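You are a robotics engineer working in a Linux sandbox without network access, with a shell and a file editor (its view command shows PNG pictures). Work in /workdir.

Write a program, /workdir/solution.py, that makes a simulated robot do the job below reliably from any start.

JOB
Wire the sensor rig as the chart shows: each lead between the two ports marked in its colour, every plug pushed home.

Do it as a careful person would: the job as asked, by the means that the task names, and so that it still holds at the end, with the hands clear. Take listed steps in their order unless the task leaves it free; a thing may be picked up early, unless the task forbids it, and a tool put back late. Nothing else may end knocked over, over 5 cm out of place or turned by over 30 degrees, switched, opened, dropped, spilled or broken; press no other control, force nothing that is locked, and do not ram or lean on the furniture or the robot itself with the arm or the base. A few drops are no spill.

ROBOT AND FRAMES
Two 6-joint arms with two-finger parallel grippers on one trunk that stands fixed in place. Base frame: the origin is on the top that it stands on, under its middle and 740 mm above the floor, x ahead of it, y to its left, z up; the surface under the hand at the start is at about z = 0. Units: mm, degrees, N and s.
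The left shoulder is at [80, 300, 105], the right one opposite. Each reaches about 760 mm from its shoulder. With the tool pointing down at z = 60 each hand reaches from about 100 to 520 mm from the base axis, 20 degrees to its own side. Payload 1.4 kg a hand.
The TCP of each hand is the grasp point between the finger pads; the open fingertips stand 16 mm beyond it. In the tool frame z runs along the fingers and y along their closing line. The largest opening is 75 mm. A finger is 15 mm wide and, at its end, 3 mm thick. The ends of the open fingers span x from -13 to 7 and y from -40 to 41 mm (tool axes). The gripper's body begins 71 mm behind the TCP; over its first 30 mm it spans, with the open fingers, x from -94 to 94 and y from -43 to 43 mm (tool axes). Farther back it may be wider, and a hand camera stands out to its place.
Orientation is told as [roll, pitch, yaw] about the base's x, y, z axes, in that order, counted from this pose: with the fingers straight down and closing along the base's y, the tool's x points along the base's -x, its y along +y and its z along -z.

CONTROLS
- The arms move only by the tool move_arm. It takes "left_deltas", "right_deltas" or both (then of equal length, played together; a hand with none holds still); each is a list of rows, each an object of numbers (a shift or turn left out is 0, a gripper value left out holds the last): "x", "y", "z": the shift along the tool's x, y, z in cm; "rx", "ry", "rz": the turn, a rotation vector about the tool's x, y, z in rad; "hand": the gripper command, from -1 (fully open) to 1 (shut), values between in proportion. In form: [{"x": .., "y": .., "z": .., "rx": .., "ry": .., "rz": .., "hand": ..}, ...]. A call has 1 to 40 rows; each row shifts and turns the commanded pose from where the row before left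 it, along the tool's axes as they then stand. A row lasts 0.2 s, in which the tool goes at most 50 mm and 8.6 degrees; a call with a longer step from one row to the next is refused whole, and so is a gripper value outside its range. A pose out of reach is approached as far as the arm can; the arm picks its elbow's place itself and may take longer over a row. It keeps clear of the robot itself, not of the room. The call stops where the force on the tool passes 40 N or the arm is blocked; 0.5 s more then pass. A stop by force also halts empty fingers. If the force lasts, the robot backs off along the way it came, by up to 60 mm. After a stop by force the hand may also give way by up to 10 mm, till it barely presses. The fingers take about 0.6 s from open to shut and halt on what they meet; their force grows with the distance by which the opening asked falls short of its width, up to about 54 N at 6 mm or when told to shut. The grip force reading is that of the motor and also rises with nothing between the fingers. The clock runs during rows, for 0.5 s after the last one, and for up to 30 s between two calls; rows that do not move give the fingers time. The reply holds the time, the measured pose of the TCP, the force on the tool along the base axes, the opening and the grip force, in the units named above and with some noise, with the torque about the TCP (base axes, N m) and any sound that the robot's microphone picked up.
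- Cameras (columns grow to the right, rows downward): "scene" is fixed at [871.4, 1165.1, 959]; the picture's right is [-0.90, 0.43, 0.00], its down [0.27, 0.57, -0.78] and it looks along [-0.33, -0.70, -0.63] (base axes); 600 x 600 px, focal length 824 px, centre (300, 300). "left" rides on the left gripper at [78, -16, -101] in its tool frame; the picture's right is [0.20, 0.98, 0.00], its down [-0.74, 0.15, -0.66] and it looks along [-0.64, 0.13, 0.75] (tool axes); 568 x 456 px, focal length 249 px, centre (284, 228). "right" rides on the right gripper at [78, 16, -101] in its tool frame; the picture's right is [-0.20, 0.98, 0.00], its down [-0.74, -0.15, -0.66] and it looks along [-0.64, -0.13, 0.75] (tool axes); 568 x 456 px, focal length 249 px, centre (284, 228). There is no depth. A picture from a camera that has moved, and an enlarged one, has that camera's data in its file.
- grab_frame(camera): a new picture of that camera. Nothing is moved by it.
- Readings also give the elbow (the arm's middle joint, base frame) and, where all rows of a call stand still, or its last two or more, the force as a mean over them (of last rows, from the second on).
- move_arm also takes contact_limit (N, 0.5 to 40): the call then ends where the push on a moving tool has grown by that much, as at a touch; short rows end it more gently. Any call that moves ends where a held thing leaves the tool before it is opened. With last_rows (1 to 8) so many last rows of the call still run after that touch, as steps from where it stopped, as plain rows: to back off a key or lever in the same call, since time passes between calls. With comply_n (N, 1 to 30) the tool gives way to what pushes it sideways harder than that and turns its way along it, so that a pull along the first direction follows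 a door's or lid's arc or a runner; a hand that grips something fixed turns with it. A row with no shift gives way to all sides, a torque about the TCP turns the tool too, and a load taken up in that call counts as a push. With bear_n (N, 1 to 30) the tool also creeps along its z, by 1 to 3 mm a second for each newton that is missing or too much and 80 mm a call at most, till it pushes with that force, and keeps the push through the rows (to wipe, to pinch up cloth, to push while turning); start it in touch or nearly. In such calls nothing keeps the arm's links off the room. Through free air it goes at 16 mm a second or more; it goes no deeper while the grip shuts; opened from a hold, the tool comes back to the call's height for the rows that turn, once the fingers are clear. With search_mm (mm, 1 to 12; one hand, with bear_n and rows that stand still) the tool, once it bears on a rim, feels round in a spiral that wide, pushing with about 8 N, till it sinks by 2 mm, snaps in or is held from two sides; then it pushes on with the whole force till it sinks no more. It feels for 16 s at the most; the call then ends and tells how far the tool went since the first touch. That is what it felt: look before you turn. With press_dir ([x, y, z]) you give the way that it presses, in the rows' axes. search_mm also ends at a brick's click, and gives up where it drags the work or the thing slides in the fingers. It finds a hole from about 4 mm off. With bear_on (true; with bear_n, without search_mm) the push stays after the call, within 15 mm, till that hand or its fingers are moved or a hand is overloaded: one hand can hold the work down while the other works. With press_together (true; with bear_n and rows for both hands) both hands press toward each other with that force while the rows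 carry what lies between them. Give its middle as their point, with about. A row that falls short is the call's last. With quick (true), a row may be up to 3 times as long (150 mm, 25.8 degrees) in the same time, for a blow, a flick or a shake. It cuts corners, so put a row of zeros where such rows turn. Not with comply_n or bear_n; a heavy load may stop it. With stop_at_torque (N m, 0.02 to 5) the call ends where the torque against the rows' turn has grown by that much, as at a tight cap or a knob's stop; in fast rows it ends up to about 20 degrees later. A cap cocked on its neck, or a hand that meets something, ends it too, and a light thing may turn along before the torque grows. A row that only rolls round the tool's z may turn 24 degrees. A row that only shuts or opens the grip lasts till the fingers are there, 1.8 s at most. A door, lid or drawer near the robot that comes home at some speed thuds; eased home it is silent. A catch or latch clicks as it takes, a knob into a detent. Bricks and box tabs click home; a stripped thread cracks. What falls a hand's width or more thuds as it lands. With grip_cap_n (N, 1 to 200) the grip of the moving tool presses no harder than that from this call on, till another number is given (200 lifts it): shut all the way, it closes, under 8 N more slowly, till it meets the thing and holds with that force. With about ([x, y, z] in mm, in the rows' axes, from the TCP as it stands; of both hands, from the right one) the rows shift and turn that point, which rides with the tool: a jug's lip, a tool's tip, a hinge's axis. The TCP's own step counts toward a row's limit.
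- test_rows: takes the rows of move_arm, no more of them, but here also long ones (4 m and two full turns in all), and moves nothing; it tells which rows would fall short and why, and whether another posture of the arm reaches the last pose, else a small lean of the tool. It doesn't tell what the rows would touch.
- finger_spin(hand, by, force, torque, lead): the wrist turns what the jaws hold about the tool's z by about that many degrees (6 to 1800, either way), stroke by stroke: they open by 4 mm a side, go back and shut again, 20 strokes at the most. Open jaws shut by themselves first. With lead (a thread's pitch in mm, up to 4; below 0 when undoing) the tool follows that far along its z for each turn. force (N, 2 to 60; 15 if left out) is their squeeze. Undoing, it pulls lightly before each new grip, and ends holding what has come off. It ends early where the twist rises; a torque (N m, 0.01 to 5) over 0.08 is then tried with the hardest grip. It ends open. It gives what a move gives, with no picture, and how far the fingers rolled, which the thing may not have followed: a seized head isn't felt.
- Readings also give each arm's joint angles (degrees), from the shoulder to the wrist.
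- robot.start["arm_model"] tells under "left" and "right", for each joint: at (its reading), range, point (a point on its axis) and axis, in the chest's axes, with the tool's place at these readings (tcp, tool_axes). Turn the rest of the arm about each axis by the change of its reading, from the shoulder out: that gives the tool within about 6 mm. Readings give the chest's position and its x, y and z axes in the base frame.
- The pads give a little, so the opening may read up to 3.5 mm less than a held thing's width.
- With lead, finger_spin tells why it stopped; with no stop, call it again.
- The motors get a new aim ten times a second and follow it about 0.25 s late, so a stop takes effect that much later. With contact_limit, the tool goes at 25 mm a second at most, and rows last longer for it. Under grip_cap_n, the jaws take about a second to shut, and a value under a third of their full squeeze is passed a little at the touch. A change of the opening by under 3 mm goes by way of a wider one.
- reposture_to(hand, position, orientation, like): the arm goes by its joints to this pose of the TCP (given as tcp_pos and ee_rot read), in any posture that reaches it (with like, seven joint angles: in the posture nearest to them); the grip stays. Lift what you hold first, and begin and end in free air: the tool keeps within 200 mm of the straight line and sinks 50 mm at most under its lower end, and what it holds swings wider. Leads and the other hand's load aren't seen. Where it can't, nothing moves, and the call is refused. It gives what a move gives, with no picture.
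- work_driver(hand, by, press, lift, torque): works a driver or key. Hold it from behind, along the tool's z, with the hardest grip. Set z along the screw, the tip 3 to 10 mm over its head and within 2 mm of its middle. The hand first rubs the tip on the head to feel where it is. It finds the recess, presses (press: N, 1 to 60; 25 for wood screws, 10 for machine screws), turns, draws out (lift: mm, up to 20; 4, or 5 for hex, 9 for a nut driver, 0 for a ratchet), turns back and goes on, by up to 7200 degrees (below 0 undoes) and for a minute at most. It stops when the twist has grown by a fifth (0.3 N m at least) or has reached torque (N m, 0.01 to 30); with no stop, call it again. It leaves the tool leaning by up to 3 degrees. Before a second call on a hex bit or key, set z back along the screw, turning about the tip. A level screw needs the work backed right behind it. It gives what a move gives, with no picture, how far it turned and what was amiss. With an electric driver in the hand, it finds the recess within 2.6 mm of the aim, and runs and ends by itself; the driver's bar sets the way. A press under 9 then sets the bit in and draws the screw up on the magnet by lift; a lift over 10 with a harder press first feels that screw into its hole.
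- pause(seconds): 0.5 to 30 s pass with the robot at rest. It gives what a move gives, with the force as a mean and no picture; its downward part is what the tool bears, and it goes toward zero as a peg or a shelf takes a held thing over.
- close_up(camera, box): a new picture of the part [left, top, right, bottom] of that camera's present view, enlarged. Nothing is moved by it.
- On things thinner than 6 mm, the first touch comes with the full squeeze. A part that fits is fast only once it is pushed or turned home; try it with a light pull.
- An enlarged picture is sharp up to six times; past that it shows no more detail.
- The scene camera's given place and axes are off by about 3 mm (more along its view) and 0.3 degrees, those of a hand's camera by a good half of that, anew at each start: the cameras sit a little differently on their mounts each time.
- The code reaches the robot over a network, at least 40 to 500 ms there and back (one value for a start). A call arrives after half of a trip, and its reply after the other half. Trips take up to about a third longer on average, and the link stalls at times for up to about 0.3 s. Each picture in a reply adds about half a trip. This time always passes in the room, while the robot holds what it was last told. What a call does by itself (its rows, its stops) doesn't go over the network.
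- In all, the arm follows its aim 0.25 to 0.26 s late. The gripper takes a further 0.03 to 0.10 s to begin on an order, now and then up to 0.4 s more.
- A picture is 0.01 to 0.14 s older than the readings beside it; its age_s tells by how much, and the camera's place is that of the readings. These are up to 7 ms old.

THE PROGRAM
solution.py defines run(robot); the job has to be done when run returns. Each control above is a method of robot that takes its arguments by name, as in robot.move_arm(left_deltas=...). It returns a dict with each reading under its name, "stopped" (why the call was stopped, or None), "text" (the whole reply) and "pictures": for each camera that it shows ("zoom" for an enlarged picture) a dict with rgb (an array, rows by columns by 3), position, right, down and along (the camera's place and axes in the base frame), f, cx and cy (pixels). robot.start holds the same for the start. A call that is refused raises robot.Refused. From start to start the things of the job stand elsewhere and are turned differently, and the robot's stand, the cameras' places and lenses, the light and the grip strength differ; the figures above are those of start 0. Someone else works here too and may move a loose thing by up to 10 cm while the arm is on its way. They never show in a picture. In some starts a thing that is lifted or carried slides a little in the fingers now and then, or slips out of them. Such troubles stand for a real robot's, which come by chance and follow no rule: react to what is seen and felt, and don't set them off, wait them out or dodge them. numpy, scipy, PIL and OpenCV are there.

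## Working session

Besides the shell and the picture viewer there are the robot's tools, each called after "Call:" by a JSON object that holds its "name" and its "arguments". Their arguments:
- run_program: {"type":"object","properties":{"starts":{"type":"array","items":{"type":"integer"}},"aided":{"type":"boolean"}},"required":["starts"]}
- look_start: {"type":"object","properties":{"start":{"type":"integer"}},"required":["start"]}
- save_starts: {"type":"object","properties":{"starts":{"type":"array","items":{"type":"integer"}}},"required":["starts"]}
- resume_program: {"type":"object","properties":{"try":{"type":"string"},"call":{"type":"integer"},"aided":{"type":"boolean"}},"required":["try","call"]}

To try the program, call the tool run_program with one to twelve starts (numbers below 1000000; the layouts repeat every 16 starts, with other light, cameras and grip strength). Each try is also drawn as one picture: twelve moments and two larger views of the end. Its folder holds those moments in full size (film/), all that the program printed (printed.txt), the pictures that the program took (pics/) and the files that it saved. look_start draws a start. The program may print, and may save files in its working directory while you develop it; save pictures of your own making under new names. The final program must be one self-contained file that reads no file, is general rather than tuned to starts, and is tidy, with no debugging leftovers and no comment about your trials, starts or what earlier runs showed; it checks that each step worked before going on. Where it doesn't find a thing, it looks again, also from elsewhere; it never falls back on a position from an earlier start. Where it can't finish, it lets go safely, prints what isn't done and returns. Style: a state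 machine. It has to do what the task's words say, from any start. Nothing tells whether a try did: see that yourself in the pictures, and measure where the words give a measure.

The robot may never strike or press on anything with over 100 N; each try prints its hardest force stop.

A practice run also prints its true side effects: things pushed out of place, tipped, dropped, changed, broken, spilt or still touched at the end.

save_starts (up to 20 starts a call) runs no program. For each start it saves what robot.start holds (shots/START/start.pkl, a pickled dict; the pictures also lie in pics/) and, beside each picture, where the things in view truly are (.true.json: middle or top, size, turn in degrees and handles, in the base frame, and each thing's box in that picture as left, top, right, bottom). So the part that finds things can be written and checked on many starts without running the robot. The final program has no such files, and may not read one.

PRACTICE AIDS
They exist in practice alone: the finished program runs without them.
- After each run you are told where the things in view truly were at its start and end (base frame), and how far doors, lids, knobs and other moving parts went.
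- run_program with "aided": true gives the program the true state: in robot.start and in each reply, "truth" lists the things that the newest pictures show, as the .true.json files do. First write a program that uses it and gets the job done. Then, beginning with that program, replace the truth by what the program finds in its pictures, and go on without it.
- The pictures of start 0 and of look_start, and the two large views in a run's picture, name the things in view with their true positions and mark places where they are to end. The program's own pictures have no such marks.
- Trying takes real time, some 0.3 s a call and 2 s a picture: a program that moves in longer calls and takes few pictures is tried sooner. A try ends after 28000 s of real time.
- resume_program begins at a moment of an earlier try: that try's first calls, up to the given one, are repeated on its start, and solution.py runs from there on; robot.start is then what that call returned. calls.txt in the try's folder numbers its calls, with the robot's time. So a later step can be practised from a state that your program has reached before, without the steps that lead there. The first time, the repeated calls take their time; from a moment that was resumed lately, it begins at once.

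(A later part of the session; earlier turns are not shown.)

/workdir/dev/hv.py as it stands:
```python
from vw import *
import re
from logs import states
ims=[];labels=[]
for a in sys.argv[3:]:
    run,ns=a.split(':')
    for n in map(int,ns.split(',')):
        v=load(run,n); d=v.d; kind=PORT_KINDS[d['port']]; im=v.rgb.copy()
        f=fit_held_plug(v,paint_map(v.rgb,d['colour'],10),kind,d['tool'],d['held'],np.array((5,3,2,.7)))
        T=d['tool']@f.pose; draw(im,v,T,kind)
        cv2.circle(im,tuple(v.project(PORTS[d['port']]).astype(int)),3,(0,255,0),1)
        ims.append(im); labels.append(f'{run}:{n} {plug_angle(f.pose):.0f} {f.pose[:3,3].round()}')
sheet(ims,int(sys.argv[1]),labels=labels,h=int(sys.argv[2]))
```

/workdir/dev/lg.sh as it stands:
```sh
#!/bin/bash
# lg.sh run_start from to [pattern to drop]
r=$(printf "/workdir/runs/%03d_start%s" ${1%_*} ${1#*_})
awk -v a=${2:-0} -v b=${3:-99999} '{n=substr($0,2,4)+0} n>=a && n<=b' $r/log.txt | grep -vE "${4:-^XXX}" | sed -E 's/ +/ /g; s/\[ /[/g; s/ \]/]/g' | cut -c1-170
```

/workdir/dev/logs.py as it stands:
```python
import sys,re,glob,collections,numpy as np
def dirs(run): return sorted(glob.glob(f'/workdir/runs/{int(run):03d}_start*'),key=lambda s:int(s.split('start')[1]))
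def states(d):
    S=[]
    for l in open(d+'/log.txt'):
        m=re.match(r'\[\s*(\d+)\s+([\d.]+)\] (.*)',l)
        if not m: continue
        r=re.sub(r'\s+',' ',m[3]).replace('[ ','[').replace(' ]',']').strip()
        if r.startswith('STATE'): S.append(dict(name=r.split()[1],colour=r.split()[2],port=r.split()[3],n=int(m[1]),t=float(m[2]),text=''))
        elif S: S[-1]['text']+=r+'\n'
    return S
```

Call:
{"name": "run_program", "arguments": {"starts": [0,1,2,3,4,5,6,7,8,9,10,11], "aided": true}}

```text
start 0: the program ran to its end; ended at 576 s after 312 calls; force stops 0; side effects: blue lead b is still touched; picture: runs/033_start0/film.png
truly, at the start (base frame, mm): blue lead middle [433.0, 585.0, 3.0]; blue plug middle [380.0, 481.0, 5.0], turned -18.0 degrees; blue plug middle [418.0, 469.0, 5.0], turned -18.0 degrees; yellow lead middle [617.0, 454.0, 3.0]; yellow plug middle [531.0, 371.0, 6.0], turned -37.0 degrees; yellow plug middle [563.0, 347.0, 6.0], turned -37.0 degrees; red lead middle [678.0, 392.0, 3.0]; red plug middle [584.0, 321.0, 6.0], turned -43.0 degrees; red plug middle [613.0, 294.0, 6.0], turned -43.0 degrees; green lead middle [10.0, 70.0, 3.0]; green plug middle [90.0, 171.0, 7.0], turned -47.0 degrees; green plug middle [117.0, 141.0, 7.0], turned -47.0 degrees; purple lead middle [98.0, -18.0, 3.0]; purple plug middle [206.0, 29.0, 5.0], turned -76.0 degrees; purple plug middle [215.0, -10.0, 5.0], turned -76.0 degrees; orange lead middle [145.0, -150.0, 3.0]
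truly, at the end (base frame, mm): blue lead middle [525.0, 496.0, 29.0]; blue plug middle [382.0, 475.0, 5.0], turned -76.0 degrees; blue plug middle [508.0, 395.0, 55.0], turned -46.0 degrees; yellow lead middle [615.0, 455.0, 3.0]; yellow plug middle [531.0, 371.0, 6.0], turned -37.0 degrees; yellow plug middle [561.0, 347.0, 6.0], turned -32.0 degrees; red lead middle [331.0, 219.0, 63.0]; red plug middle [355.0, 243.0, 56.0], turned 59.0 degrees; red plug middle [421.0, 178.0, 56.0], turned -56.0 degrees; green lead middle [10.0, 70.0, 3.0]; green plug middle [117.0, 141.0, 7.0], turned -47.0 degrees; orange lead middle [145.0, -150.0, 3.0]; orange plug middle [233.0, -70.0, 6.0], turned -57.0 degrees; orange plug middle [255.0, -103.0, 6.0], turned -57.0 degrees; wiring chart middle [654.0, 73.0, 133.0], turned -152.0 degrees; marker ball middle [813.0, 559.0, 13.0], turned -135.0 degrees
plugs 2 setbacks {'red': 8, 'blue': 8} sim 576s real 1085s cpu 50s

start 1: the program ran to its end; ended at 518 s after 340 calls; force stops 0; side effects: none; picture: runs/033_start1/film.png
truly, at the start (base frame, mm): blue lead middle [522.0, 567.0, 3.0]; blue plug middle [433.0, 490.0, 5.0], turned -39.0 degrees; blue plug middle [464.0, 465.0, 5.0], turned -39.0 degrees; yellow lead middle [633.0, 482.0, 3.0]; yellow plug middle [554.0, 392.0, 6.0], turned -32.0 degrees; yellow plug middle [588.0, 371.0, 6.0], turned -32.0 degrees; red lead middle [680.0, 386.0, 3.0]; red plug middle [590.0, 310.0, 6.0], turned -40.0 degrees; red plug middle [620.0, 284.0, 6.0], turned -40.0 degrees; green lead middle [9.0, -6.0, 3.0]; green plug middle [93.0, 91.0, 7.0], turned -50.0 degrees; green plug middle [119.0, 60.0, 7.0], turned -50.0 degrees; purple lead middle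 [89.0, -43.0, 3.0]; purple plug middle [186.0, 32.0, 5.0], turned -57.0 degrees; purple plug middle [195.0, -8.0, 5.0], turned -55.0 degrees; orange lead middle [145.0, -126.0, 3.0]
truly, at the end (base frame, mm): blue lead middle [457.0, 217.0, 120.0]; blue plug middle [387.0, 144.0, 56.0], turned -47.0 degrees; blue plug middle [432.0, 320.0, 56.0], turned -46.0 degrees; yellow lead middle [626.0, 483.0, 3.0]; yellow plug middle [554.0, 392.0, 6.0], turned -32.0 degrees; yellow plug middle [566.0, 379.0, 6.0], turned -36.0 degrees; red lead middle [347.0, 216.0, 69.0]; red plug middle [354.0, 244.0, 56.0], turned 69.0 degrees; red plug middle [420.0, 178.0, 56.0], turned -55.0 degrees; green lead middle [9.0, -6.0, 3.0]; green plug middle [93.0, 91.0, 7.0], turned -50.0 degrees; green plug middle [119.0, 60.0, 7.0], turned -50.0 degrees; purple lead middle [89.0, -43.0, 3.0]; purple plug middle [186.0, 32.0, 5.0], turned -57.0 degrees; purple plug middle [195.0, -8.0, 5.0], turned -55.0 degrees; orange lead middle [145.0, -126.0, 3.0]
plugs 4 setbacks {'red': 8, 'blue': 6} sim 518s real 1040s cpu 55s

start 2: the program ran to its end; ended at 586 s after 225 calls; force stops 0; side effects: red lead a is still touched; red lead is still touched; picture: runs/033_start2/film.png
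truly, at the start (base frame, mm): blue lead middle [447.0, 497.0, 3.0]; blue plug middle [351.0, 429.0, 5.0], turned -45.0 degrees; blue plug middle [379.0, 401.0, 5.0], turned -45.0 degrees; yellow lead middle [610.0, 438.0, 3.0]; yellow plug middle [525.0, 354.0, 6.0], turned -36.0 degrees; yellow plug middle [557.0, 330.0, 6.0], turned -36.0 degrees; red lead middle [684.0, 408.0, 3.0]; red plug middle [610.0, 316.0, 6.0], turned -29.0 degrees; red plug middle [644.0, 296.0, 6.0], turned -29.0 degrees; green lead middle [11.0, 127.0, 3.0]; green plug middle [119.0, 195.0, 7.0], turned -67.0 degrees; green plug middle [135.0, 158.0, 7.0], turned -67.0 degrees; purple lead middle [111.0, -49.0, 3.0]; purple plug middle [197.0, 32.0, 5.0], turned -56.0 degrees; purple plug middle [219.0, -1.0, 5.0], turned -56.0 degrees; orange lead middle [190.0, -115.0, 3.0]
truly, at the end (base frame, mm): blue lead middle [447.0, 497.0, 3.0]; blue plug middle [351.0, 429.0, 5.0], turned -45.0 degrees; blue plug middle [379.0, 401.0, 5.0], turned -45.0 degrees; yellow lead middle [610.0, 437.0, 3.0]; yellow plug middle [524.0, 353.0, 6.0], turned -35.0 degrees; yellow plug middle [554.0, 333.0, 6.0], turned -41.0 degrees; red lead middle [385.0, 233.0, 61.0]; red plug middle [362.0, 247.0, 63.0], turned -21.0 degrees; red plug middle [421.0, 179.0, 56.0], turned -40.0 degrees; green lead middle [11.0, 127.0, 3.0]; green plug middle [119.0, 195.0, 7.0], turned -67.0 degrees; green plug middle [135.0, 158.0, 7.0], turned -67.0 degrees; purple lead middle [111.0, -49.0, 3.0]; purple plug middle [197.0, 32.0, 5.0], turned -56.0 degrees; purple plug middle [219.0, -1.0, 5.0], turned -56.0 degrees; orange lead middle [190.0, -115.0, 3.0]
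plugs 1 setbacks {'red': 6} sim 586s real 1167s cpu 33s

start 3: the program ran to its end; ended at 570 s after 364 calls; force stops 0; side effects: none; picture: runs/033_start3/film.png
truly, at the start (base frame, mm): blue lead middle [506.0, 504.0, 3.0]; blue plug middle [397.0, 461.0, 5.0], turned -59.0 degrees; blue plug middle [417.0, 427.0, 5.0], turned -59.0 degrees; yellow lead middle [644.0, 488.0, 3.0]; yellow plug middle [564.0, 399.0, 6.0], turned -33.0 degrees; yellow plug middle [597.0, 378.0, 6.0], turned -33.0 degrees; red lead middle [700.0, 371.0, 3.0]; red plug middle [595.0, 317.0, 6.0], turned -53.0 degrees; red plug middle [619.0, 285.0, 6.0], turned -53.0 degrees; green plug middle [118.0, 101.0, 7.0], turned -43.0 degrees; purple lead middle [140.0, -52.0, 3.0]; purple plug middle [232.0, 21.0, 5.0], turned -62.0 degrees; purple plug middle [251.0, -15.0, 5.0], turned -62.0 degrees; orange lead middle [292.0, -188.0, 3.0]; orange plug middle [330.0, -74.0, 6.0], turned -28.0 degrees; orange plug middle [365.0, -92.0, 6.0], turned -28.0 degrees
truly, at the end (base frame, mm): blue lead middle [217.0, 171.0, 19.0]; blue plug middle [377.0, 223.0, 63.0], turned -87.0 degrees; blue plug middle [206.0, 75.0, 9.0], turned 126.0 degrees; yellow lead middle [637.0, 490.0, 3.0]; yellow plug middle [563.0, 400.0, 6.0], turned -32.0 degrees; yellow plug middle [571.0, 389.0, 6.0], turned -38.0 degrees; red lead middle [367.0, 235.0, 59.0]; red plug middle [354.0, 243.0, 56.0], turned 105.0 degrees; red plug middle [420.0, 178.0, 56.0], turned -37.0 degrees; green plug middle [89.0, 128.0, 7.0], turned -43.0 degrees; green plug middle [118.0, 101.0, 7.0], turned -43.0 degrees; purple lead middle [140.0, -52.0, 3.0]; purple plug middle [232.0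, 21.0, 5.0], turned -62.0 degrees; purple plug middle [251.0, -15.0, 5.0], turned -62.0 degrees; orange lead middle [292.0, -188.0, 3.0]; orange plug middle [330.0, -74.0, 6.0], turned -29.0 degrees
plugs 2 setbacks {'red': 7, 'blue': 7} sim 570s real 1125s cpu 60s

start 4: the program ran to its end; ended at 586 s after 275 calls; force stops 0; side effects: blue lead b is still touched; picture: runs/033_start4/film.png
truly, at the start (base frame, mm): blue lead middle [643.0, 517.0, 4.0]; blue plug middle [534.0, 474.0, 5.0], turned -58.0 degrees; blue plug middle [551.0, 449.0, 5.0], turned -66.0 degrees; yellow lead middle [627.0, 467.0, 4.0]; yellow plug middle [543.0, 390.0, 6.0], turned 126.0 degrees; yellow plug middle [564.0, 365.0, 6.0], turned 149.0 degrees; red lead middle [697.0, 418.0, 3.0]; red plug middle [644.0, 312.0, 6.0], turned -15.0 degrees; red plug middle [683.0, 302.0, 6.0], turned -16.0 degrees; green lead middle [40.0, -16.0, 3.0]; green plug middle [127.0, 78.0, 7.0], turned -52.0 degrees; green plug middle [152.0, 46.0, 7.0], turned -52.0 degrees; purple lead middle [129.0, -79.0, 3.0]; purple plug middle [199.0, 16.0, 5.0], turned -46.0 degrees; purple plug middle [227.0, -13.0, 5.0], turned -46.0 degrees; orange lead middle [240.0, -155.0, 3.0]
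truly, at the end (base frame, mm): blue lead middle [525.0, 383.0, 26.0]; blue plug middle [495.0, 391.0, 53.0], turned -45.0 degrees; yellow lead middle [600.0, 377.0, 4.0]; yellow plug middle [486.0, 421.0, 6.0], turned 52.0 degrees; yellow plug middle [548.0, 497.0, 6.0], turned 30.0 degrees; red lead middle [380.0, 185.0, 148.0]; red plug middle [356.0, 246.0, 57.0], turned 143.0 degrees; red plug middle [422.0, 179.0, 56.0], turned -57.0 degrees; green lead middle [40.0, -16.0, 3.0]; green plug middle [127.0, 78.0, 7.0], turned -52.0 degrees; green plug middle [152.0, 46.0, 7.0], turned -52.0 degrees; purple lead middle [129.0, -79.0, 3.0]; purple plug middle [199.0, 16.0, 5.0], turned -46.0 degrees; purple plug middle [227.0, -13.0, 5.0], turned -46.0 degrees; orange lead middle [240.0, -155.0, 3.0]; orange plug middle [264.0, -37.0, 6.0], turned -21.0 degrees
plugs 2 setbacks {'red': 2, 'blue': 7} sim 585s real 1159s cpu 44s

start 5: the program ran to its end; ended at 569 s after 333 calls; force stops 0; side effects: blue lead a is still touched; blue lead is still touched; picture: runs/033_start5/film.png
truly, at the start (base frame, mm): blue lead middle [518.0, 460.0, 3.0]; blue plug middle [416.0, 402.0, 5.0], turned -51.0 degrees; blue plug middle [442.0, 371.0, 5.0], turned -51.0 degrees; yellow lead middle [579.0, 368.0, 3.0]; yellow plug middle [473.0, 312.0, 6.0], turned -53.0 degrees; yellow plug middle [497.0, 280.0, 6.0], turned -53.0 degrees; red lead middle [634.0, 315.0, 3.0]; red plug middle [531.0, 257.0, 6.0], turned -51.0 degrees; green lead middle [-22.0, -8.0, 3.0]; green plug middle [33.0, 108.0, 7.0], turned -34.0 degrees; green plug middle [66.0, 85.0, 7.0], turned -34.0 degrees; purple lead middle [85.0, -138.0, 3.0]; purple plug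 middle [181.0, -70.0, 5.0], turned -64.0 degrees; purple plug middle [198.0, -106.0, 5.0], turned -64.0 degrees; orange lead middle [165.0, -280.0, 3.0]; orange plug middle [220.0, -173.0, 6.0], turned -37.0 degrees
truly, at the end (base frame, mm): blue lead middle [449.0, 289.0, 63.0]; blue plug middle [400.0, 312.0, 61.0], turned -45.0 degrees; yellow lead middle [579.0, 368.0, 3.0]; yellow plug middle [473.0, 312.0, 6.0], turned -53.0 degrees; yellow plug middle [497.0, 280.0, 6.0], turned -51.0 degrees; red lead middle [277.0, 79.0, 98.0]; red plug middle [283.0, 173.0, 56.0], turned 25.0 degrees; red plug middle [350.0, 107.0, 56.0], turned -37.0 degrees; green lead middle [-22.0, -8.0, 3.0]; green plug middle [33.0, 108.0, 7.0], turned -34.0 degrees; green plug middle [66.0, 85.0, 7.0], turned -34.0 degrees; purple lead middle [85.0, -138.0, 3.0]; purple plug middle [181.0, -70.0, 5.0], turned -64.0 degrees; purple plug middle [198.0, -106.0, 5.0], turned -64.0 degrees; orange lead middle [165.0, -280.0, 3.0]; orange plug middle [220.0, -173.0, 6.0], turned -37.0 degrees
plugs 3 setbacks {'red': 3, 'blue': 11} sim 569s real 1106s cpu 53s

start 6: the program ran to its end; ended at 581 s after 290 calls; force stops 0; side effects: blue lead a is still touched; picture: runs/033_start6/film.png
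truly, at the start (base frame, mm): blue lead middle [395.0, 432.0, 3.0]; blue plug middle [290.0, 378.0, 5.0], turned -53.0 degrees; blue plug middle [314.0, 346.0, 5.0], turned -53.0 degrees; yellow lead middle [565.0, 406.0, 3.0]; yellow plug middle [470.0, 324.0, 6.0], turned -44.0 degrees; yellow plug middle [503.0, 310.0, 6.0], turned -46.0 degrees; red lead middle [624.0, 333.0, 4.0]; red plug middle [546.0, 247.0, 6.0], turned 135.0 degrees; red plug middle [575.0, 231.0, 6.0], turned 162.0 degrees; green lead middle [-40.0, 20.0, 3.0]; green plug middle [44.0, 117.0, 7.0], turned -50.0 degrees; green plug middle [70.0, 86.0, 7.0], turned -50.0 degrees; purple lead middle [104.0, -164.0, 4.0]; purple plug middle [166.0, -65.0, 5.0], turned -40.0 degrees; purple plug middle [196.0, -91.0, 5.0], turned -44.0 degrees; orange lead middle [117.0, -217.0, 3.0]
truly, at the end (base frame, mm): blue lead middle [505.0, 380.0, 75.0]; blue plug middle [395.0, 322.0, 58.0], turned -55.0 degrees; blue plug middle [528.0, 365.0, 9.0], turned -136.0 degrees; yellow lead middle [563.0, 406.0, 3.0]; yellow plug middle [470.0, 324.0, 6.0], turned -43.0 degrees; yellow plug middle [498.0, 312.0, 6.0], turned -45.0 degrees; red lead middle [365.0, 179.0, 70.0]; red plug middle [285.0, 175.0, 57.0], turned 71.0 degrees; red plug middle [351.0, 108.0, 56.0], turned 143.0 degrees; green lead middle [-40.0, 20.0, 3.0]; green plug middle [44.0, 117.0, 7.0], turned -50.0 degrees; green plug middle [70.0, 86.0, 7.0], turned -50.0 degrees; purple lead middle [104.0, -164.0, 4.0]; purple plug middle [166.0, -65.0, 5.0], turned -40.0 degrees; purple plug middle [196.0, -91.0, 5.0], turned -44.0 degrees; orange lead middle [117.0, -217.0, 3.0]
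plugs 2 setbacks {'red': 1, 'blue': 6} sim 581s real 1128s cpu 49s

start 7: the program ran to its end; ended at 577 s after 420 calls; force stops 0; side effects: none; picture: runs/033_start7/film.png
truly, at the start (base frame, mm): blue lead middle [491.0, 529.0, 3.0]; blue plug middle [398.0, 458.0, 5.0], turned -43.0 degrees; blue plug middle [427.0, 431.0, 5.0], turned -43.0 degrees; yellow lead middle [649.0, 465.0, 3.0]; yellow plug middle [558.0, 387.0, 6.0], turned -40.0 degrees; yellow plug middle [588.0, 362.0, 6.0], turned -40.0 degrees; red lead middle [713.0, 397.0, 3.0]; red plug middle [615.0, 331.0, 6.0], turned -46.0 degrees; red plug middle [642.0, 302.0, 6.0], turned -46.0 degrees; green lead middle [70.0, -28.0, 3.0]; green plug middle [129.0, 85.0, 7.0], turned -37.0 degrees; green plug middle [162.0, 62.0, 7.0], turned -37.0 degrees; purple lead middle [188.0, -102.0, 3.0]; purple plug middle [248.0, -1.0, 5.0], turned -41.0 degrees; purple plug middle [278.0, -28.0, 5.0], turned -41.0 degrees; orange lead middle [260.0, -204.0, 3.0]
truly, at the end (base frame, mm): blue lead middle [158.0, -21.0, 9.0]; blue plug middle [319.0, -9.0, 9.0], turned 118.0 degrees; blue plug middle [110.0, 116.0, 11.0], turned 147.0 degrees; yellow lead middle [457.0, 305.0, 99.0]; yellow plug middle [463.0, 366.0, 7.0], turned 19.0 degrees; yellow plug middle [455.0, 212.0, 53.0], turned -49.0 degrees; red lead middle [367.0, 180.0, 69.0]; red plug middle [356.0, 245.0, 56.0], turned -157.0 degrees; red plug middle [421.0, 178.0, 55.0], turned -55.0 degrees; green lead middle [70.0, -28.0, 3.0]; green plug middle [129.0, 85.0, 7.0], turned -37.0 degrees; green plug middle [161.0, 62.0, 7.0], turned -36.0 degrees; purple lead middle [188.0, -102.0, 3.0]; purple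 plug middle [248.0, -1.0, 5.0], turned -41.0 degrees; purple plug middle [278.0, -28.0, 5.0], turned -41.0 degrees; orange lead middle [260.0, -204.0, 3.0]
plugs 3 setbacks {'red': 5, 'blue': 13, 'yellow': 5} sim 577s real 1126s cpu 69s

start 8: the program ran to its end; ended at 580 s after 290 calls; force stops 1, the hardest at 40 N; side effects: yellow lead a is still touched; yellow lead is still touched; picture: runs/033_start8/film.png
truly, at the start (base frame, mm): blue lead middle [542.0, 431.0, 4.0]; blue plug middle [431.0, 391.0, 5.0], turned -60.0 degrees; blue plug middle [451.0, 357.0, 5.0], turned -59.0 degrees; yellow lead middle [566.0, 382.0, 4.0]; yellow plug middle [473.0, 310.0, 6.0], turned -43.0 degrees; yellow plug middle [498.0, 280.0, 6.0], turned -42.0 degrees; red lead middle [657.0, 275.0, 3.0]; red plug middle [549.0, 229.0, 6.0], turned -57.0 degrees; red plug middle [570.0, 195.0, 6.0], turned -57.0 degrees; green lead middle [-35.0, 55.0, 3.0]; green plug middle [28.0, 166.0, 7.0], turned -39.0 degrees; green plug middle [60.0, 141.0, 7.0], turned -39.0 degrees; purple lead middle [47.0, -132.0, 4.0]; purple plug middle [124.0, -34.0, 5.0], turned -45.0 degrees; purple plug middle [141.0, -76.0, 5.0], turned -42.0 degrees; orange lead middle [54.0, -193.0, 4.0]
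truly, at the end (base frame, mm): blue lead middle [457.0, 274.0, 10.0]; blue plug middle [425.0, 383.0, 5.0], turned -151.0 degrees; blue plug middle [404.0, 379.0, 5.0], turned -164.0 degrees; yellow lead middle [407.0, 208.0, 75.0]; yellow plug middle [326.0, 211.0, 87.0], turned -34.0 degrees; yellow plug middle [385.0, 141.0, 53.0], turned -36.0 degrees; red lead middle [657.0, 275.0, 3.0]; red plug middle [549.0, 229.0, 6.0], turned -57.0 degrees; red plug middle [570.0, 195.0, 6.0], turned -57.0 degrees; green lead middle [-35.0, 55.0, 3.0]; green plug middle [28.0, 166.0, 7.0], turned -39.0 degrees; green plug middle [60.0, 141.0, 7.0], turned -39.0 degrees; purple lead middle [47.0, -132.0, 4.0]; purple plug middle [124.0, -34.0, 5.0], turned -45.0 degrees; purple plug middle [141.0, -76.0, 5.0], turned -42.0 degrees; orange lead middle [54.0, -193.0, 4.0]
plugs 1 setbacks {'yellow': 8} sim 580s real 1255s cpu 45s

start 9: the program ran to its end; ended at 580 s after 295 calls; force stops 0; side effects: none; picture: runs/033_start9/film.png
truly, at the start (base frame, mm): blue lead middle [551.0, 544.0, 3.0]; blue plug middle [461.0, 469.0, 5.0], turned -41.0 degrees; blue plug middle [491.0, 443.0, 5.0], turned -41.0 degrees; yellow lead middle [692.0, 438.0, 3.0]; yellow plug middle [575.0, 409.0, 6.0], turned -70.0 degrees; yellow plug middle [592.0, 374.0, 6.0], turned -63.0 degrees; red lead middle [647.0, 333.0, 4.0]; red plug middle [613.0, 218.0, 6.0], turned -10.0 degrees; red plug middle [651.0, 217.0, 6.0], turned -4.0 degrees; green lead middle [85.0, -49.0, 4.0]; green plug middle [108.0, 77.0, 7.0], turned -19.0 degrees; green plug middle [145.0, 63.0, 7.0], turned -20.0 degrees; purple lead middle [114.0, -99.0, 4.0]; purple plug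 middle [175.0, 1.0, 5.0], turned -41.0 degrees; purple plug middle [205.0, -25.0, 5.0], turned -41.0 degrees; orange lead middle [198.0, -123.0, 3.0]
truly, at the end (base frame, mm): blue lead middle [551.0, 544.0, 3.0]; blue plug middle [461.0, 469.0, 5.0], turned -41.0 degrees; blue plug middle [491.0, 443.0, 5.0], turned -41.0 degrees; yellow lead middle [692.0, 438.0, 3.0]; yellow plug middle [575.0, 409.0, 6.0], turned -70.0 degrees; yellow plug middle [592.0, 374.0, 6.0], turned -63.0 degrees; red lead middle [647.0, 333.0, 4.0]; red plug middle [613.0, 218.0, 6.0], turned -10.0 degrees; red plug middle [651.0, 217.0, 6.0], turned -4.0 degrees; green lead middle [223.0, 140.0, 25.0]; green plug middle [106.0, 196.0, 7.0], turned 56.0 degrees; green plug middle [136.0, 150.0, 14.0], turned 129.0 degrees; purple lead middle [395.0, 181.0, 72.0]; purple plug middle [490.0, 246.0, 56.0], turned 135.0 degrees; purple plug middle [279.0, 168.0, 56.0], turned -44.0 degrees; orange lead middle [237.0, 123.0, 89.0]
plugs 3 setbacks {'purple': 6, 'orange': 7} sim 580s real 1130s cpu 64s

start 10: the program ran to its end; ended at 442 s after 275 calls; force stops 0; side effects: none; picture: runs/033_start10/film.png
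truly, at the start (base frame, mm): blue lead middle [560.0, 509.0, 3.0]; blue plug middle [478.0, 426.0, 5.0], turned -35.0 degrees; blue plug middle [510.0, 403.0, 5.0], turned -35.0 degrees; yellow lead middle [634.0, 461.0, 3.0]; yellow plug middle [544.0, 381.0, 6.0], turned -39.0 degrees; yellow plug middle [575.0, 356.0, 6.0], turned -39.0 degrees; red lead middle [721.0, 377.0, 3.0]; red plug middle [611.0, 334.0, 6.0], turned -59.0 degrees; red plug middle [632.0, 300.0, 6.0], turned -59.0 degrees; green lead middle [7.0, 42.0, 3.0]; green plug middle [121.0, 99.0, 7.0], turned -72.0 degrees; green plug middle [133.0, 61.0, 7.0], turned -72.0 degrees; purple lead middle [194.0, -105.0, 3.0]; purple plug middle [247.0, 0.0, 5.0], turned -36.0 degrees; purple plug middle [279.0, -24.0, 5.0], turned -36.0 degrees; orange lead middle [305.0, -140.0, 3.0]
truly, at the end (base frame, mm): blue lead middle [560.0, 509.0, 3.0]; blue plug middle [478.0, 426.0, 5.0], turned -35.0 degrees; blue plug middle [510.0, 403.0, 5.0], turned -35.0 degrees; yellow lead middle [418.0, 202.0, 79.0]; yellow plug middle [456.0, 212.0, 53.0], turned -126.0 degrees; yellow plug middle [397.0, 287.0, 53.0], turned -18.0 degrees; red lead middle [721.0, 377.0, 3.0]; red plug middle [611.0, 334.0, 6.0], turned -59.0 degrees; red plug middle [632.0, 300.0, 6.0], turned -59.0 degrees; green lead middle [7.0, 42.0, 3.0]; green plug middle [121.0, 99.0, 7.0], turned -72.0 degrees; green plug middle [133.0, 61.0, 7.0], turned -72.0 degrees; purple lead middle [194.0, -105.0, 3.0]; purple plug middle [247.0, 0.0, 5.0], turned -36.0 degrees; purple plug middle [279.0, -24.0, 5.0], turned -36.0 degrees; orange lead middle [239.0, 58.0, 116.0]
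plugs 4 setbacks {'yellow': 8} sim 442s real 935s cpu 47s

start 11: the program ran to its end; ended at 587 s after 316 calls; force stops 0; side effects: yellow lead a is still touched; picture: runs/033_start11/film.png
truly, at the start (base frame, mm): blue lead middle [452.0, 424.0, 3.0]; blue plug middle [336.0, 410.0, 5.0], turned -73.0 degrees; blue plug middle [347.0, 371.0, 5.0], turned -73.0 degrees; yellow lead middle [536.0, 377.0, 3.0]; yellow plug middle [445.0, 299.0, 6.0], turned -40.0 degrees; yellow plug middle [476.0, 273.0, 6.0], turned -40.0 degrees; red lead middle [638.0, 251.0, 3.0]; red plug middle [522.0, 228.0, 6.0], turned -69.0 degrees; red plug middle [537.0, 191.0, 6.0], turned -69.0 degrees; green lead middle [-19.0, 58.0, 3.0]; green plug middle [72.0, 148.0, 7.0], turned -54.0 degrees; green plug middle [96.0, 115.0, 7.0], turned -54.0 degrees; purple lead middle [32.0, -129.0, 3.0]; purple plug middle [124.0, -54.0, 5.0], turned -61.0 degrees; purple plug middle [143.0, -89.0, 5.0], turned -61.0 degrees; orange lead middle [104.0, -217.0, 3.0]
truly, at the end (base frame, mm): blue lead middle [366.0, 148.0, 81.0]; blue plug middle [360.0, 250.0, 56.0], turned -46.0 degrees; blue plug middle [317.0, 74.0, 56.0], turned -45.0 degrees; yellow lead middle [422.0, 214.0, 117.0]; yellow plug middle [330.0, 218.0, 88.0], turned -88.0 degrees; yellow plug middle [385.0, 141.0, 53.0], turned -36.0 degrees; red lead middle [638.0, 251.0, 3.0]; red plug middle [522.0, 228.0, 6.0], turned -69.0 degrees; red plug middle [537.0, 191.0, 6.0], turned -69.0 degrees; green lead middle [-19.0, 58.0, 3.0]; green plug middle [72.0, 148.0, 7.0], turned -54.0 degrees; green plug middle [96.0, 115.0, 7.0], turned -54.0 degrees; purple lead middle [32.0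, -129.0, 3.0]; purple plug middle [124.0, -54.0, 5.0], turned -61.0 degrees; purple plug middle [143.0, -89.0, 5.0], turned -61.0 degrees; orange lead middle [104.0, -217.0, 3.0]
plugs 3 setbacks {'blue': 6, 'yellow': 3} sim 587s real 1180s cpu 50s
```

```bash
cd /workdir/dev; python3 stats.py 33; for s in 0 1 2 4 8; do echo "== $s"; ./sm.sh 33_$s 20 9999; done
```

```text
5 back_off>lost | 2 back_off>turn | 12 calibrate>study_chart | 41 choose>search | 12 find_rig>calibrate | 23 lay_down>pick | 6 line_up>lay_down | 2 line_up>lost | 71 line_up>touch | 2 line_up>turn | 1 lost>lay_down | 7 lost>search | 16 pick>lay_down | 6 pick>search fit | 4 pick>search grip | 53 pick>turn | 12 prepare>find_rig | 17 push>line_up jam | 24 push>line_up top | 30 push>release | 1 put_aside>choose | 30 release>choose | 57 search>pick | 12 study_chart>choose | 71 touch>push | 6 turn>back_off left | 2 turn>back_off short | 43 turn>line_up | 1 turn>lost | 1 turn>put_aside | 102 turn>turn | 
('blue', 0) {'back_off': 3, 'turn': 37, 'line_up': 6, 'lost': 1, 'put_aside': 1}
('blue', 1) {'turn': 16, 'line_up': 2}
('orange', 0) {'line_up': 2}
('orange', 1) {'line_up': 1, 'back_off': 2}
('purple', 0) {'turn': 3, 'line_up': 2}
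('purple', 1) {'turn': 2, 'line_up': 1}
('red', 0) {'turn': 8, 'line_up': 8}
('red', 1) {'turn': 22, 'line_up': 10}
('yellow', 0) {'turn': 6, 'line_up': 4}
('yellow', 1) {'back_off': 3, 'turn': 8, 'line_up': 7}
== 0
L20:.95(-240,58,6;1) L21:.95(-241,98,6;1) @21PICK L23:.93(-243,97,6;2) @27LAY_DOWN ->(-217,-62;-33) @31PICK L33:.89(-219,-62,6;-29) H38:90>90c2,12 W(-153,-78;0,-34) H51:10>23c-0,15 W(-153,-78;0,-5) H62:9>19c-1,15 @62LINE_UP H64:19>22c0,11 @64TOUCH *snap* seek[1.2 1.7 -9.] 
@73 142s SEARCH red 8 L75:.91(-253,95,6;150) @75PICK L77:.81(-255,94,6;151) @81LAY_DOWN ->(-251,-69;52) @85PICK L87:.89(-258,-79,6;-144) H92:85>85c3,12 W(-153,-78;0,-29) H106:10>38c-7,19 W(-153,-78;0,-5) H117:10>40c-7,18 W(-153,-66;20,-5) H129:10>37c-5,15 W(-153,-78;0,-5) H140:10>40c-7,19 W(-153,-66;20,-5) H151:10>38c-5,15 W(-153,-78;0,-5) H162:10>38c-5,15 W(-153,-66;20,-5) H173:10>38c-5,15 W(153,-66;180,-5) H184:10>33c-5,14 @184LINE_UP H186:33>35c-5,14 @186TOUCH *snap* seek[-1.1 -2.9 -8.3] 
@196 374s SEARCH blue 3 L198:.76(-227,-163,5;27) L199:.73(-209,-199,5;28) @199PICK L201:.91(-224,-163,5;27) H206:85>87c1,16 W(-153,-78;0,-25) @213BACK_OFF @216LOST 
@217 411s SEARCH blue 6 L220:.82(-180,-78,6;2) @220PICK L222:.88(-177,-78,6;-1) H227:80>82c-3,16 W(-153,-66;10,-26) !SHORT left hand out of reach, approached as far as the arm can row 4 (row 4: joint 4 at its end (1 is at the s! @240BACK_OFF H244:10>47c-9,15 W(-153,-78;0,-5) H255:10>41c-9,16 W(-153,-66;0,-5) H268:10>41c-10,17 W(-153,-78;0,-5) H279:10>41c-10,17 W(-153,-66;0,-5) H290:10>41c-10,17 W(-153,-78;0,-5) H301:10>42c-10,17 W(-153,-66;0,-5) H312:10>41c-10,17
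== 1

@22 46s SEARCH red 2 L24:.93(-237,71,6;5) L25:.97(-240,111,6;5) @25PICK L27:.86(-238,110,4;6) @31LAY_DOWN ->(-216,-63;-33) @35PICK L37:.77(-224,-57,6;-32) H42:95>90c4,8 W(-153,-78;0,-34) H56:16>18c2,10 @56LINE_UP H58:17>17c2,10 @58TOUCH *snap* seek[1.3 2.5 -9.4] 
@65 110s SEARCH red 8 L67:.95(-196,61,14;150 e-23) @67PICK L69:.67(-199,60,11;145 e-18) @73LAY_DOWN ->(-250,-48;50) @77PICK L79:.87(-260,-58,6;-155) L81:.95(-259,-57,6;-155) H86:80>79c1,12 W(-153,-78;0,-23) H100:16>38c-6,18 W(-153,-78;0,-5) H111:16>38c-4,15 W(-153,-66;0,-5) H122:16>38c-4,15 W(-153,-78;0,-5) H134:16>37c-4,15 W(-153,-66;0,-5) H145:16>38c-5,15 W(153,-66;180,-5) H156:10>36c-4,14 @156LINE_UP H158:36>42c-4,14 @158TOUCH seek[6. 8.6 -6.8] press[8.1 7.7 -3.8] @167LINE_UP @167LAY_DOWN ->(-2,-218;-68) @171PICK L173:.97(-7,-218,6;-41) H178:86>86c6,10 W(153,-78;180,-30) H192:10>11c0,13 @192LINE_UP H194:11>11c0,13 @194TOUCH *snap* seek[-3.3 0.6 -8.2] 
@204 329s SEARCH blue 3 L206:.96(-252,-167,5;6) L207:.96(-256,-127,5;6) @207PICK L209:.95(-258,-127,6;5) H214:95>99c2,14 W(-153,-78;-10,-37) H228:16>32c-7,20 W(-153,-78;0,-5) H239:16>32c-7,20 W(-153,-66;0,-5) H250:16>32c-7,20 W(-153,-78;0,-5) H262:16>32c-7,20 @262LINE_UP H264:32>32c-7,20 @264TOUCH *snap* seek[-1.8 1.1 -9.4] 
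@273 424s SEARCH blue 3 L275:.93(-227,-174,10;-91 e-12) @275PICK L277:.95(-230,-175,5;-88) H282:85>85c-0,13 W(-153,-78;20,-23) H296:10>35c-8,15 W(-153,-78;0,-5) H307:16>34c-8,15 W(-153,-66;0,-5) H318:16>34c-8,16 W(-153,-78;0,-5) H329:16>34c-8,16 @329LINE_UP H331:34>34c-7,15 @331TOUCH *snap* seek[2.1 2.9 -8.3] 

== 2
L20:.95(-264,119,6;17) L21:.94(-253,81,6;16) @21PICK L23:.93(-269,120,6;16) @27LAY_DOWN ->(-237,-62;-32) @31PICK L33:.89(-235,-65,5;-32) H38:90>91c3,14 W(-153,-66;0,-35) H52:16>34c0,15 W(-153,-66;0,-5) H63:16>34c1,13 W(-153,-78;20,-5) H75:10>34c1,13 W(-153,-78;20,-5) H86:10>33c1,13 @86LINE_UP H88:33>33c1,12 @88TOUCH *snap* seek[-0.6 0.6 -9.3] 
@98 186s SEARCH red 8 L100:.82(-217,52,6;-28) @100PICK L102:.85(-216,53,6;152) 
@107 200s SEARCH red 8 L110:.96(-219,54,6;152) @110PICK L112:.88(-222,52,6;157) @116LAY_DOWN ->(-252,-51;49) @120PICK L122:.92(-258,-59,5;-157) H127:85>85c0,14 W(-153,-66;0,-29) H143:16>42c-1,14 W(-153,-78;20,-5) H156:10>10c1,16 @156LINE_UP H158:10>10c1,16 @158TOUCH seek[1.7 2.5 -9.4] press[0.3 0.1 -6.7] press[-4.7 -1.4 -14.1] seek[-5.9 1.2 -16.7] press[-8.1 -1.8 -19.9] press[-7.9 -1.7 -21.5] @168LINE_UP H170:10>8c-4,14 @170TOUCH seek[0.1 3. -18.9] press[-0.2 1.8 -17.] press[1.3 2.2 -17.8] seek[0.3 5.2 -18.2] press[0.3 2.3 -16.5] press[1.5 1.6 -17.1] @183LINE_UP H185:9>6c-3,14 @185TOUCH seek[-0.4 0.8 -18.4] press[0.1 -0.5 -14.3] press[3. -2.8 -16.6] seek[3.6 -2.8 -17.9] press[4.4 -3.3 -14.5] press[8.2 -5.4 -16.8] @197LINE_UP H199:6>6c-2,13 @199TOUCH seek[-1.7 4. -18.2] press[-1.8 2.3 -15.2] press[-1.7 2.7 -16.1] seek[-2.9 4.6 -17.9] press[-2.5 2.7 -14.8] press[-4.1 3.8 -16.] @210LINE_UP H212:6>6c-2,13 @212TOUCH seek[1.2 -0.4 -18.2] press[4.4 -1. -14.4] press[7. 1.4 -15.7] seek[-2.2 3.9 -18.] press[2.5 2.7 -13.7] press[4.5 4.5 -13.1] @225LINE_UP
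== 4
L20:.96(-276,108,6;30) L21:.96(-296,143,6;30) @21PICK L23:.94(-299,144,5;31) @27LAY_DOWN ->(-237,-81;-29) @31PICK L33:.95(-234,-85,5;-35) H38:90>90c0,10 W(-153,-78;0,-34) H53:10>8c1,13 @53LINE_UP H55:8>15c-1,14 @55TOUCH seek[2. 3. -6.1] press[0.8 -0.6 -3.2] @65LINE_UP H67:15>15c-0,12 @67TOUCH seek[0.7 3.2 -4.2] press[-1. 2.5 -1.6] @76LINE_UP H78:15>23c-0,10 @78TOUCH seek[-3. 1.6 -6.4] press[-2.7 1.5 -5.9] press[-3. 1.8 -6.6] seek[-0.7 3.5 -8.2] *snap* press[-2.4 2.1 -9.3] 
@92 228s SEARCH red 8 L94:.97(-244,88,6;148) @94PICK L96:.82(-244,90,5;148) @100LAY_DOWN ->(-232,-89;53) @104PICK L106:.85(-239,-97,5;-154) H111:86>83c6,7 W(-153,-78;0,-27) H127:10>8c2,13 @127LINE_UP H129:8>8c1,14 @129TOUCH seek[0.2 2.9 -6.6] press[2.5 2.6 -4.2] @138LINE_UP H140:8>8c2,13 @140TOUCH seek[-0.2 1.6 -4.6] press[1.2 0.5 -2.5] @148LINE_UP H150:8>23c-1,13 @150TOUCH seek[-2.6 2.6 -7.4] press[-3.4 1.6 -6.8] *snap* press[-4.2 0.8 -10.2] 
@161 394s SEARCH blue 3 L163:.94(-306,-55,5;-20) L164:.96(-312,-85,5;-13) @164PICK L166:.97(-306,-55,5;-20) @170LAY_DOWN ->(-259,-101;-26) @174PICK L176:.71(-263,-100,9;-26 r29) H181:89>90c-2,8 W(-153,-78;-10,-34) H195:10>21c-8,3 W(-153,-66;0,-5) H207:7>26c-11,6 W(-153,-78;0,-5) H220:10>27c-11,6 @220LINE_UP H222:27>36c-12,9 @222LAY_DOWN ->(-112,-162;-27) @226PICK L228:.66(-116,-159,12;-37 e-24) L230:.59(-113,-160,22;-36 e-17) H235:84>86c0,10 W(-153,-78;0,-24) H249:10>44c-7,16 W(-153,-78;0,-5) H262:10>40c-8,16 W(-153,-66;0,-5) H275:10>39c-8,17
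== 8
L20:.94(-256,-12,6;2) L21:.97(-252,27,6;3) @21PICK L23:.88(-251,28,7;3) H28:85>85c4,10 W(-153,-66;0,-29) H40:10>18c0,13 @40LINE_UP H42:18>18c1,12 @42TOUCH seek[0.8 3.6 -1.9] press[-1. 0.7 1.3] @52LINE_UP H54:18>19c-0,14 @54TOUCH seek[1.3 3.3 -2.1] press[-1.1 0.7 0.7] @64LINE_UP H66:19>19c-1,14 @66TOUCH *snap* seek[1.8 -1. -14.1] 
@73 154s SEARCH yellow 7 L75:.94(-185,-87,5;-76) @75PICK L77:.95(-183,-90,6;-76) H82:86>86c6,15 W(-153,-78;0,-30) H97:10>28c2,18 W(-153,-78;0,-5) H110:10>30c0,19 W(-153,-66;0,-5) H124:10>29c-0,19 @124LINE_UP H126:29>30c-0,19 @126TOUCH seek[-1.1 3.1 -1.6] press[-3.2 0.1 1.4] @136LINE_UP H138:q0.74 30>32c0,18 @138TOUCH seek[-1.2 3.2 -1.7] press[-3.6 0.3 1.] @148LINE_UP H150:q0.50 32>35c1,18 @150TOUCH seek[-0.7 3.1 -2.4] press[-3.9 -0.5 1.1] @160LINE_UP H162:q0.55 35>36c1,18 @162TOUCH seek[-2.3 2.9 -2.3] press[-4.9 -0. 1.2] @171LINE_UP H173:q0.67 36>40c1,18 W(-153,-66;0,-5) H188:10>27c1,16 @188LINE_UP H190:27>27c1,16 @190TOUCH seek[0.5 3.6 -2.1] press[-2.7 1.2 1.1] @200LINE_UP @200LAY_DOWN ->(-138,-192;-107) @204PICK L206:.66(-124,-178,6;-121) H211:86>82c6,9 W(-153,-78;0,-26) H224:10>17c-5,15 @224LINE_UP H226:q0.66 17>18c-5,14 @226TOUCH seek[2.6 2. -1.7] @235LINE_UP @236LOST 
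@237 479s SEARCH yellow 7 L240:.93(-103,-50,48;46 e-19) @240PICK L242:.96(-103,-51,48;46 e-19) H247:85>84c2,10 W(-153,-66;0,-28) H260:10>26c-1,14 W(-153,-66;0,-5) H271:10>26c-1,14 W(-153,-78;0,-5) H282:10>26c-1,14 @282LINE_UP H284:26>27c-2,14 @284TOUCH seek[1.1 2.3 -5.5] press[-1.9 -1.1 -2.7] @290LINE_UP
```

```bash
cd /workdir/dev; ./lg.sh 33_2 38 66 'learn|ports|spots' | cut -c1-150; ./lg.sh 33_0 92 118 'learn|ports|spots' | cut -c1-150
```

```text
[38 77.2] held v38 q 1.00 phi 90>90.8 c [2.9 0.8 13.7] tip [27.9 0.8 13.4] o 10.80 (0.9s) T dz -1.0 dxy [2. 12.] tilt 88.9/91
[38 77.2] STATE turn red 2
[38 77.2] stroke ((-153, -66, 0), 3, 32, '[-178.8 -65.2 42.2] az 0 el -35 roll 0') (0.5s)
[39 81.4] move [-243.8 -65.3 71.6] az -0 el -35 roll 0 err [1.6 -1.1 -5.6] 0.7deg o 10.80 tip [-226.6 -67.5 39.1]
[40 83.3] move [-178.8 -65.3 42.3] az -0 el -35 roll 0 err [1.2 -0.8 -5.3] 0.7deg o 10.80 tip [-162.1 -67.2 10.2]
[41 84.4] move [-178.8 -65.3 42.3] az -0 el -35 roll 0 err [1.4 -1.3 -4.1] 0.9deg o 10.80 tip [-161.7 -67.6 11.4]
[42 85.5] move [-178.8 -65.3 42.3] az -0 el -35 roll 0 err [0.6 0.6 0.1] 0.7deg o 10.80 tip [-162.6 -65.8 15.6]
[43 87.1] grip 0.00 1.00 -> 11.00
[44 89.2] move [-165.9 -65.4 41.5] az -0 el -35 roll 0 err [-1.5 0.4 1.1] 0.5deg LEAN o 11.00 tip [-152. -66.1 15.7]
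[45 91.0] move [-161. -65.6 44.2] az -0 el -35 roll 0 err [-3.1 0.1 1.9] 0.8deg LEAN o 11.00 tip [-149.2 -66.2 18.9]
[46 92.1] move [-161. -65.6 44.2] az -0 el -35 roll 0 err [-2.3 0.3 2.4] 0.7deg LEAN o 11.00 tip [-148.3 -66. 19.5]
[47 93.9] move [-161.8 -65.8 45.7] az -0 el -22 roll 0 err [-1.2 0.6 2.6] 0.6deg LEAN o 11.00 tip [-142.1 -65.8 25.4]
[48 95.7] move [-162.8 -65.9 46.2] az -0 el -8 roll 0 err [-2.4 0.3 1.2] 0.7deg LEAN o 11.00 tip [-139.7 -66.3 29.8]
[49 97.5] move [-163.7 -66.1 45.5] az -0 el 3 roll 0 err [-2.7 1.5 0.7] 0.9deg LEAN o 11.50 tip [-137.9 -65.2 33.9]
[50 99.1] grip 0.00 60.00 -> 10.40
[51 101.5] move [-199.4 -65.7 75.4] az -0 el 3 roll -0 err [0.3 0.5 1.1] 0.4deg o 10.40 tip [-191.1 -65.1 39.9]
[52 101.5] held v52 q 1.00 phi 16>34.2 c [0.3 0.8 15.4] tip [14.3 0.8 36.1] o 10.40 (0.6s) T dz -0.8 dxy [4. 11.] tilt 36.7/44
[52 101.5] STATE turn red 2
[52 101.5] stroke ((-153, -66, 0), 3, 31, '[-175.5 -65.2 51.5] az 0 el -5 roll 0') (0.4s)
[53 104.5] move [-205.5 -65.3 65.2] az -0 el -5 roll 0 err [-0.6 1. 0.1] 0.7deg o 10.40 tip [-194.5 -65.2 28.2]
[54 106.0] move [-175.5 -65.3 51.7] az -0 el -5 roll 0 err [-0.9 1.5 0.7] 0.9deg o 10.40 tip [-164.7 -64.6 15.3]
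[55 107.7] grip 0.00 1.00 -> 11.50
[56 111.7] move [-166.5 -65.5 46.1] az -0 el -5 roll 0 err [3.9 0. 1.9] 1.2deg LEAN o 11.50 tip [-150.8 -66.6 11.]
[57 114.2] move [-166.6 -65.6 45.5] az -0 el -5 roll 0 err [3.6 -0.3 1.] 0.8deg LEAN o 11.50 tip [-151.4 -66.8 9.4]
[58 116.0] move [-165.7 -65.8 45.7] az -0 el -2 roll 0 err [1.9 0.2 0.9] 0.3deg LEAN o 11.50 tip [-150.8 -66.3 10.]
[59 118.0] move [-164.5 -65.9 45.8] az -0 el 1 roll 0 err [-0.3 0.3 -0.2] 0.1deg LEAN o 11.50 tip [-150.2 -66.4 9.6]
[60 119.6] move [-163.7 -66.1 45.5] az -0 el 3 roll 0 err [-1.7 0.5 -0.4] 0.5deg LEAN o 11.50 tip [-149.5 -66.2 9.7]
[61 120.7] grip 0.00 60.00 -> 10.40
[62 122.8] move [-199.4 -65.7 75.4] az -0 el 3 roll -0 err [1.8 1.8 3.3] 0.1deg o 10.40 tip [-189.6 -63.9 42.1]
[63 122.8] held v63 q 1.00 phi 16>34.1 c [1.3 0.2 12.7] tip [15.3 0.2 33.4] o 10.40 (0.7s) T dz 2.1 dxy [5. 11.] tilt 36.8/42
[63 122.8] STATE turn red 2
[63 122.8] stroke ((-153, -78, 0), 9, 30, '[-176.1 -82. 48.9] az 20 el -5 roll 0') (0.5s)
[64 126.3] move [-237.2 -104.3 78.3] az 20 el -5 roll 0 err [0.3 2.7 0.8] 0.6deg o 10.40 tip [-224.9 -97.8 44.6]
[65 128.2] move [-176.1 -82.1 49.] az 20 el -5 roll 0 err [-1.2 1.6 1.8] 0.4deg o 10.40 tip [-165.4 -76.5 16.3]
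[66 129.2] move [-176.1 -82.1 49.] az 20 el -5 roll 0 err [0.2 0.3 0.3] 0.4deg o 10.40 tip [-164. -77.9 14.8]
[92 175.5] held v92 q 1.00 phi 85>85.2 c [2.8 0.4 12.4] tip [27.7 0.4 14.4] o 10.10 (0.9s) T dz 0.6 dxy [-2. -3.] tilt 87.9/90
[92 175.5] STATE turn red 8
[92 175.5] stroke ((-153, -78, 0), 9, 32, '[-180.7 -77.6 41.4] az 0 el -29 roll 0') (0.6s)
[93 182.3] move [-245.7 -77.7 70.6] az -0 el -29 roll 0 err [0.5 -1.8 -7.5] 0.7deg o 10.20 tip [-227.7 -80. 37.2]
[94 184.2] move [-180.7 -77.7 41.4] az -0 el -29 roll 0 err [0.3 -1.9 -6.2] 0.7deg o 10.20 tip [-162.9 -80.1 9.2]
[95 185.3] move [-180.7 -77.7 41.4] az -0 el -29 roll 0 err [1.2 -1.3 -4.2] 0.8deg o 10.20 tip [-162. -79.6 11.2]
[96 186.3] move [-180.7 -77.7 41.4] az -0 el -29 roll 0 err [-0.4 0.1 -0.2] 0.6deg o 10.20 tip [-163.7 -78. 15.2]
[97 188.6] grip 0.00 1.00 -> 11.10
[98 191.0] move [-167.5 -77.8 40.8] az -0 el -29 roll 0 err [-2.2 0. 1.3] 0.9deg LEAN o 11.10 tip [-152.3 -78.3 16.2]
[99 192.8] move [-162.5 -77.8 43.8] az -0 el -29 roll 0 err [-2.5 0.2 2.4] 0.9deg LEAN o 11.10 tip [-148.2 -77.9 19.8]
[100 194.6] move [-163. -77.9 45.4] az -0 el -16 roll 0 err [-2.8 0.3 1.2] 1.0deg LEAN o 11.10 tip [-143.5 -78.1 24.8]
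[101 195.8] move [-163.8 -78. 45.9] az -0 el -2 roll 0 err [-5.1 0. -0.9] 1.3deg LEAN o 11.70 tip [-142.1 -78.4 28.8]
[102 197.2] move [-164.7 -78.1 45.5] az -0 el 9 roll 0 err [-6.9 0.9 -0.9] 1.6deg LEAN o 11.70 tip [-142.2 -77.3 33.9]
[103 198.8] move [-164.7 -78.1 45.5] az -0 el 9 roll 0 err [-0.7 1.9 1.] 1.0deg LEAN o 11.20 tip [-135.7 -76.3 36.6]
[104 199.8] grip 0.00 60.00 -> 10.30
[105 202.5] move [-225.3 -64.7 68.4] az -0 el 3 roll -3 err [1.3 1.2 2.5] 0.2deg o 10.10 tip [-218.8 -61.5 33.6]
[106 202.5] held v106 q 1.00 phi 10>38.1 c [-7. 0.9 18.9] tip [8.4 0.9 38.6] o 10.10 (0.9s) T dz -3.0 dxy [-1. -2.] tilt 40.9/47
[106 202.5] STATE turn red 8
[106 202.5] stroke ((-153, -78, 0), 9, 30, '[-169.3 -77.1 53.6] az 0 el -5 roll 0') (0.5s)
[107 206.0] move [-234.2 -77.2 82.9] az -0 el -5 roll 0 err [-1.3 0.7 -0.7] 0.7deg o 10.10 tip [-230.1 -77.3 43.1]
[108 207.8] move [-169.2 -77.2 53.6] az -0 el -5 roll 0 err [-0.5 1. 0.6] 0.8deg o 10.10 tip [-164.2 -77.2 15.2]
[109 209.4] grip 0.00 1.00 -> 11.20
[110 212.1] move [-161.8 -77.4 47.4] az -0 el -5 roll 0 err [1.2 0.5 2.1] 1.1deg LEAN o 11.20 tip [-154.9 -78. 10.5]
[111 213.7] move [-162.2 -77.5 47.] az -0 el -5 roll 0 err [1.7 0.1 0.9] 0.3deg LEAN o 11.20 tip [-155.2 -78.3 8.7]
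[112 215.5] move [-163.1 -77.7 47.] az -0 el -0 roll 0 err [0.4 -0.3 0.1] 0.3deg LEAN o 11.20 tip [-154.4 -79.1 8.6]
[113 217.1] move [-163.9 -77.9 46.5] az -0 el 5 roll 0 err [-0.6 0.7 0.4] 0.3deg LEAN o 11.20 tip [-153. -78.1 9.1]
[114 219.9] move [-164.7 -78.1 45.5] az -0 el 9 roll 0 err [-1.7 0.7 -0.4] 0.5deg LEAN o 11.20 tip [-152.2 -77.8 8.3]
[115 221.5] grip 0.00 60.00 -> 10.30
[116 223.9] move [-225.3 -64.7 68.4] az -0 el 3 roll -3 err [1.6 1.7 2.4] 0.1deg o 10.30 tip [-218.5 -60.8 33.5]
[117 223.9] held v117 q 1.00 phi 10>39.6 c [-6.8 0.7 18.4] tip [9.1 0.7 37.6] o 10.30 (0.5s) T dz -2.9 dxy [0. -3.] tilt 42.4/49
[117 223.9] STATE turn red 8
[117 223.9] stroke ((-153, -66, 0), 9, 30, '[-169.9 -67.3 52.8] az 20 el -5 roll 0') (0.3s)
[118 226.7] move [-231. -89.6 82.] az 20 el -5 roll 0 err [-0.8 2.6 0.6] 0.8deg o 10.30 tip [-225.6 -85.9 44.5]
```

```bash
cd /workdir/dev; python3 hv.py 4 330 33_2:52,86 33_0:106,140 33_1:228,296 33_8:97,224
```

```text
(no output)
```

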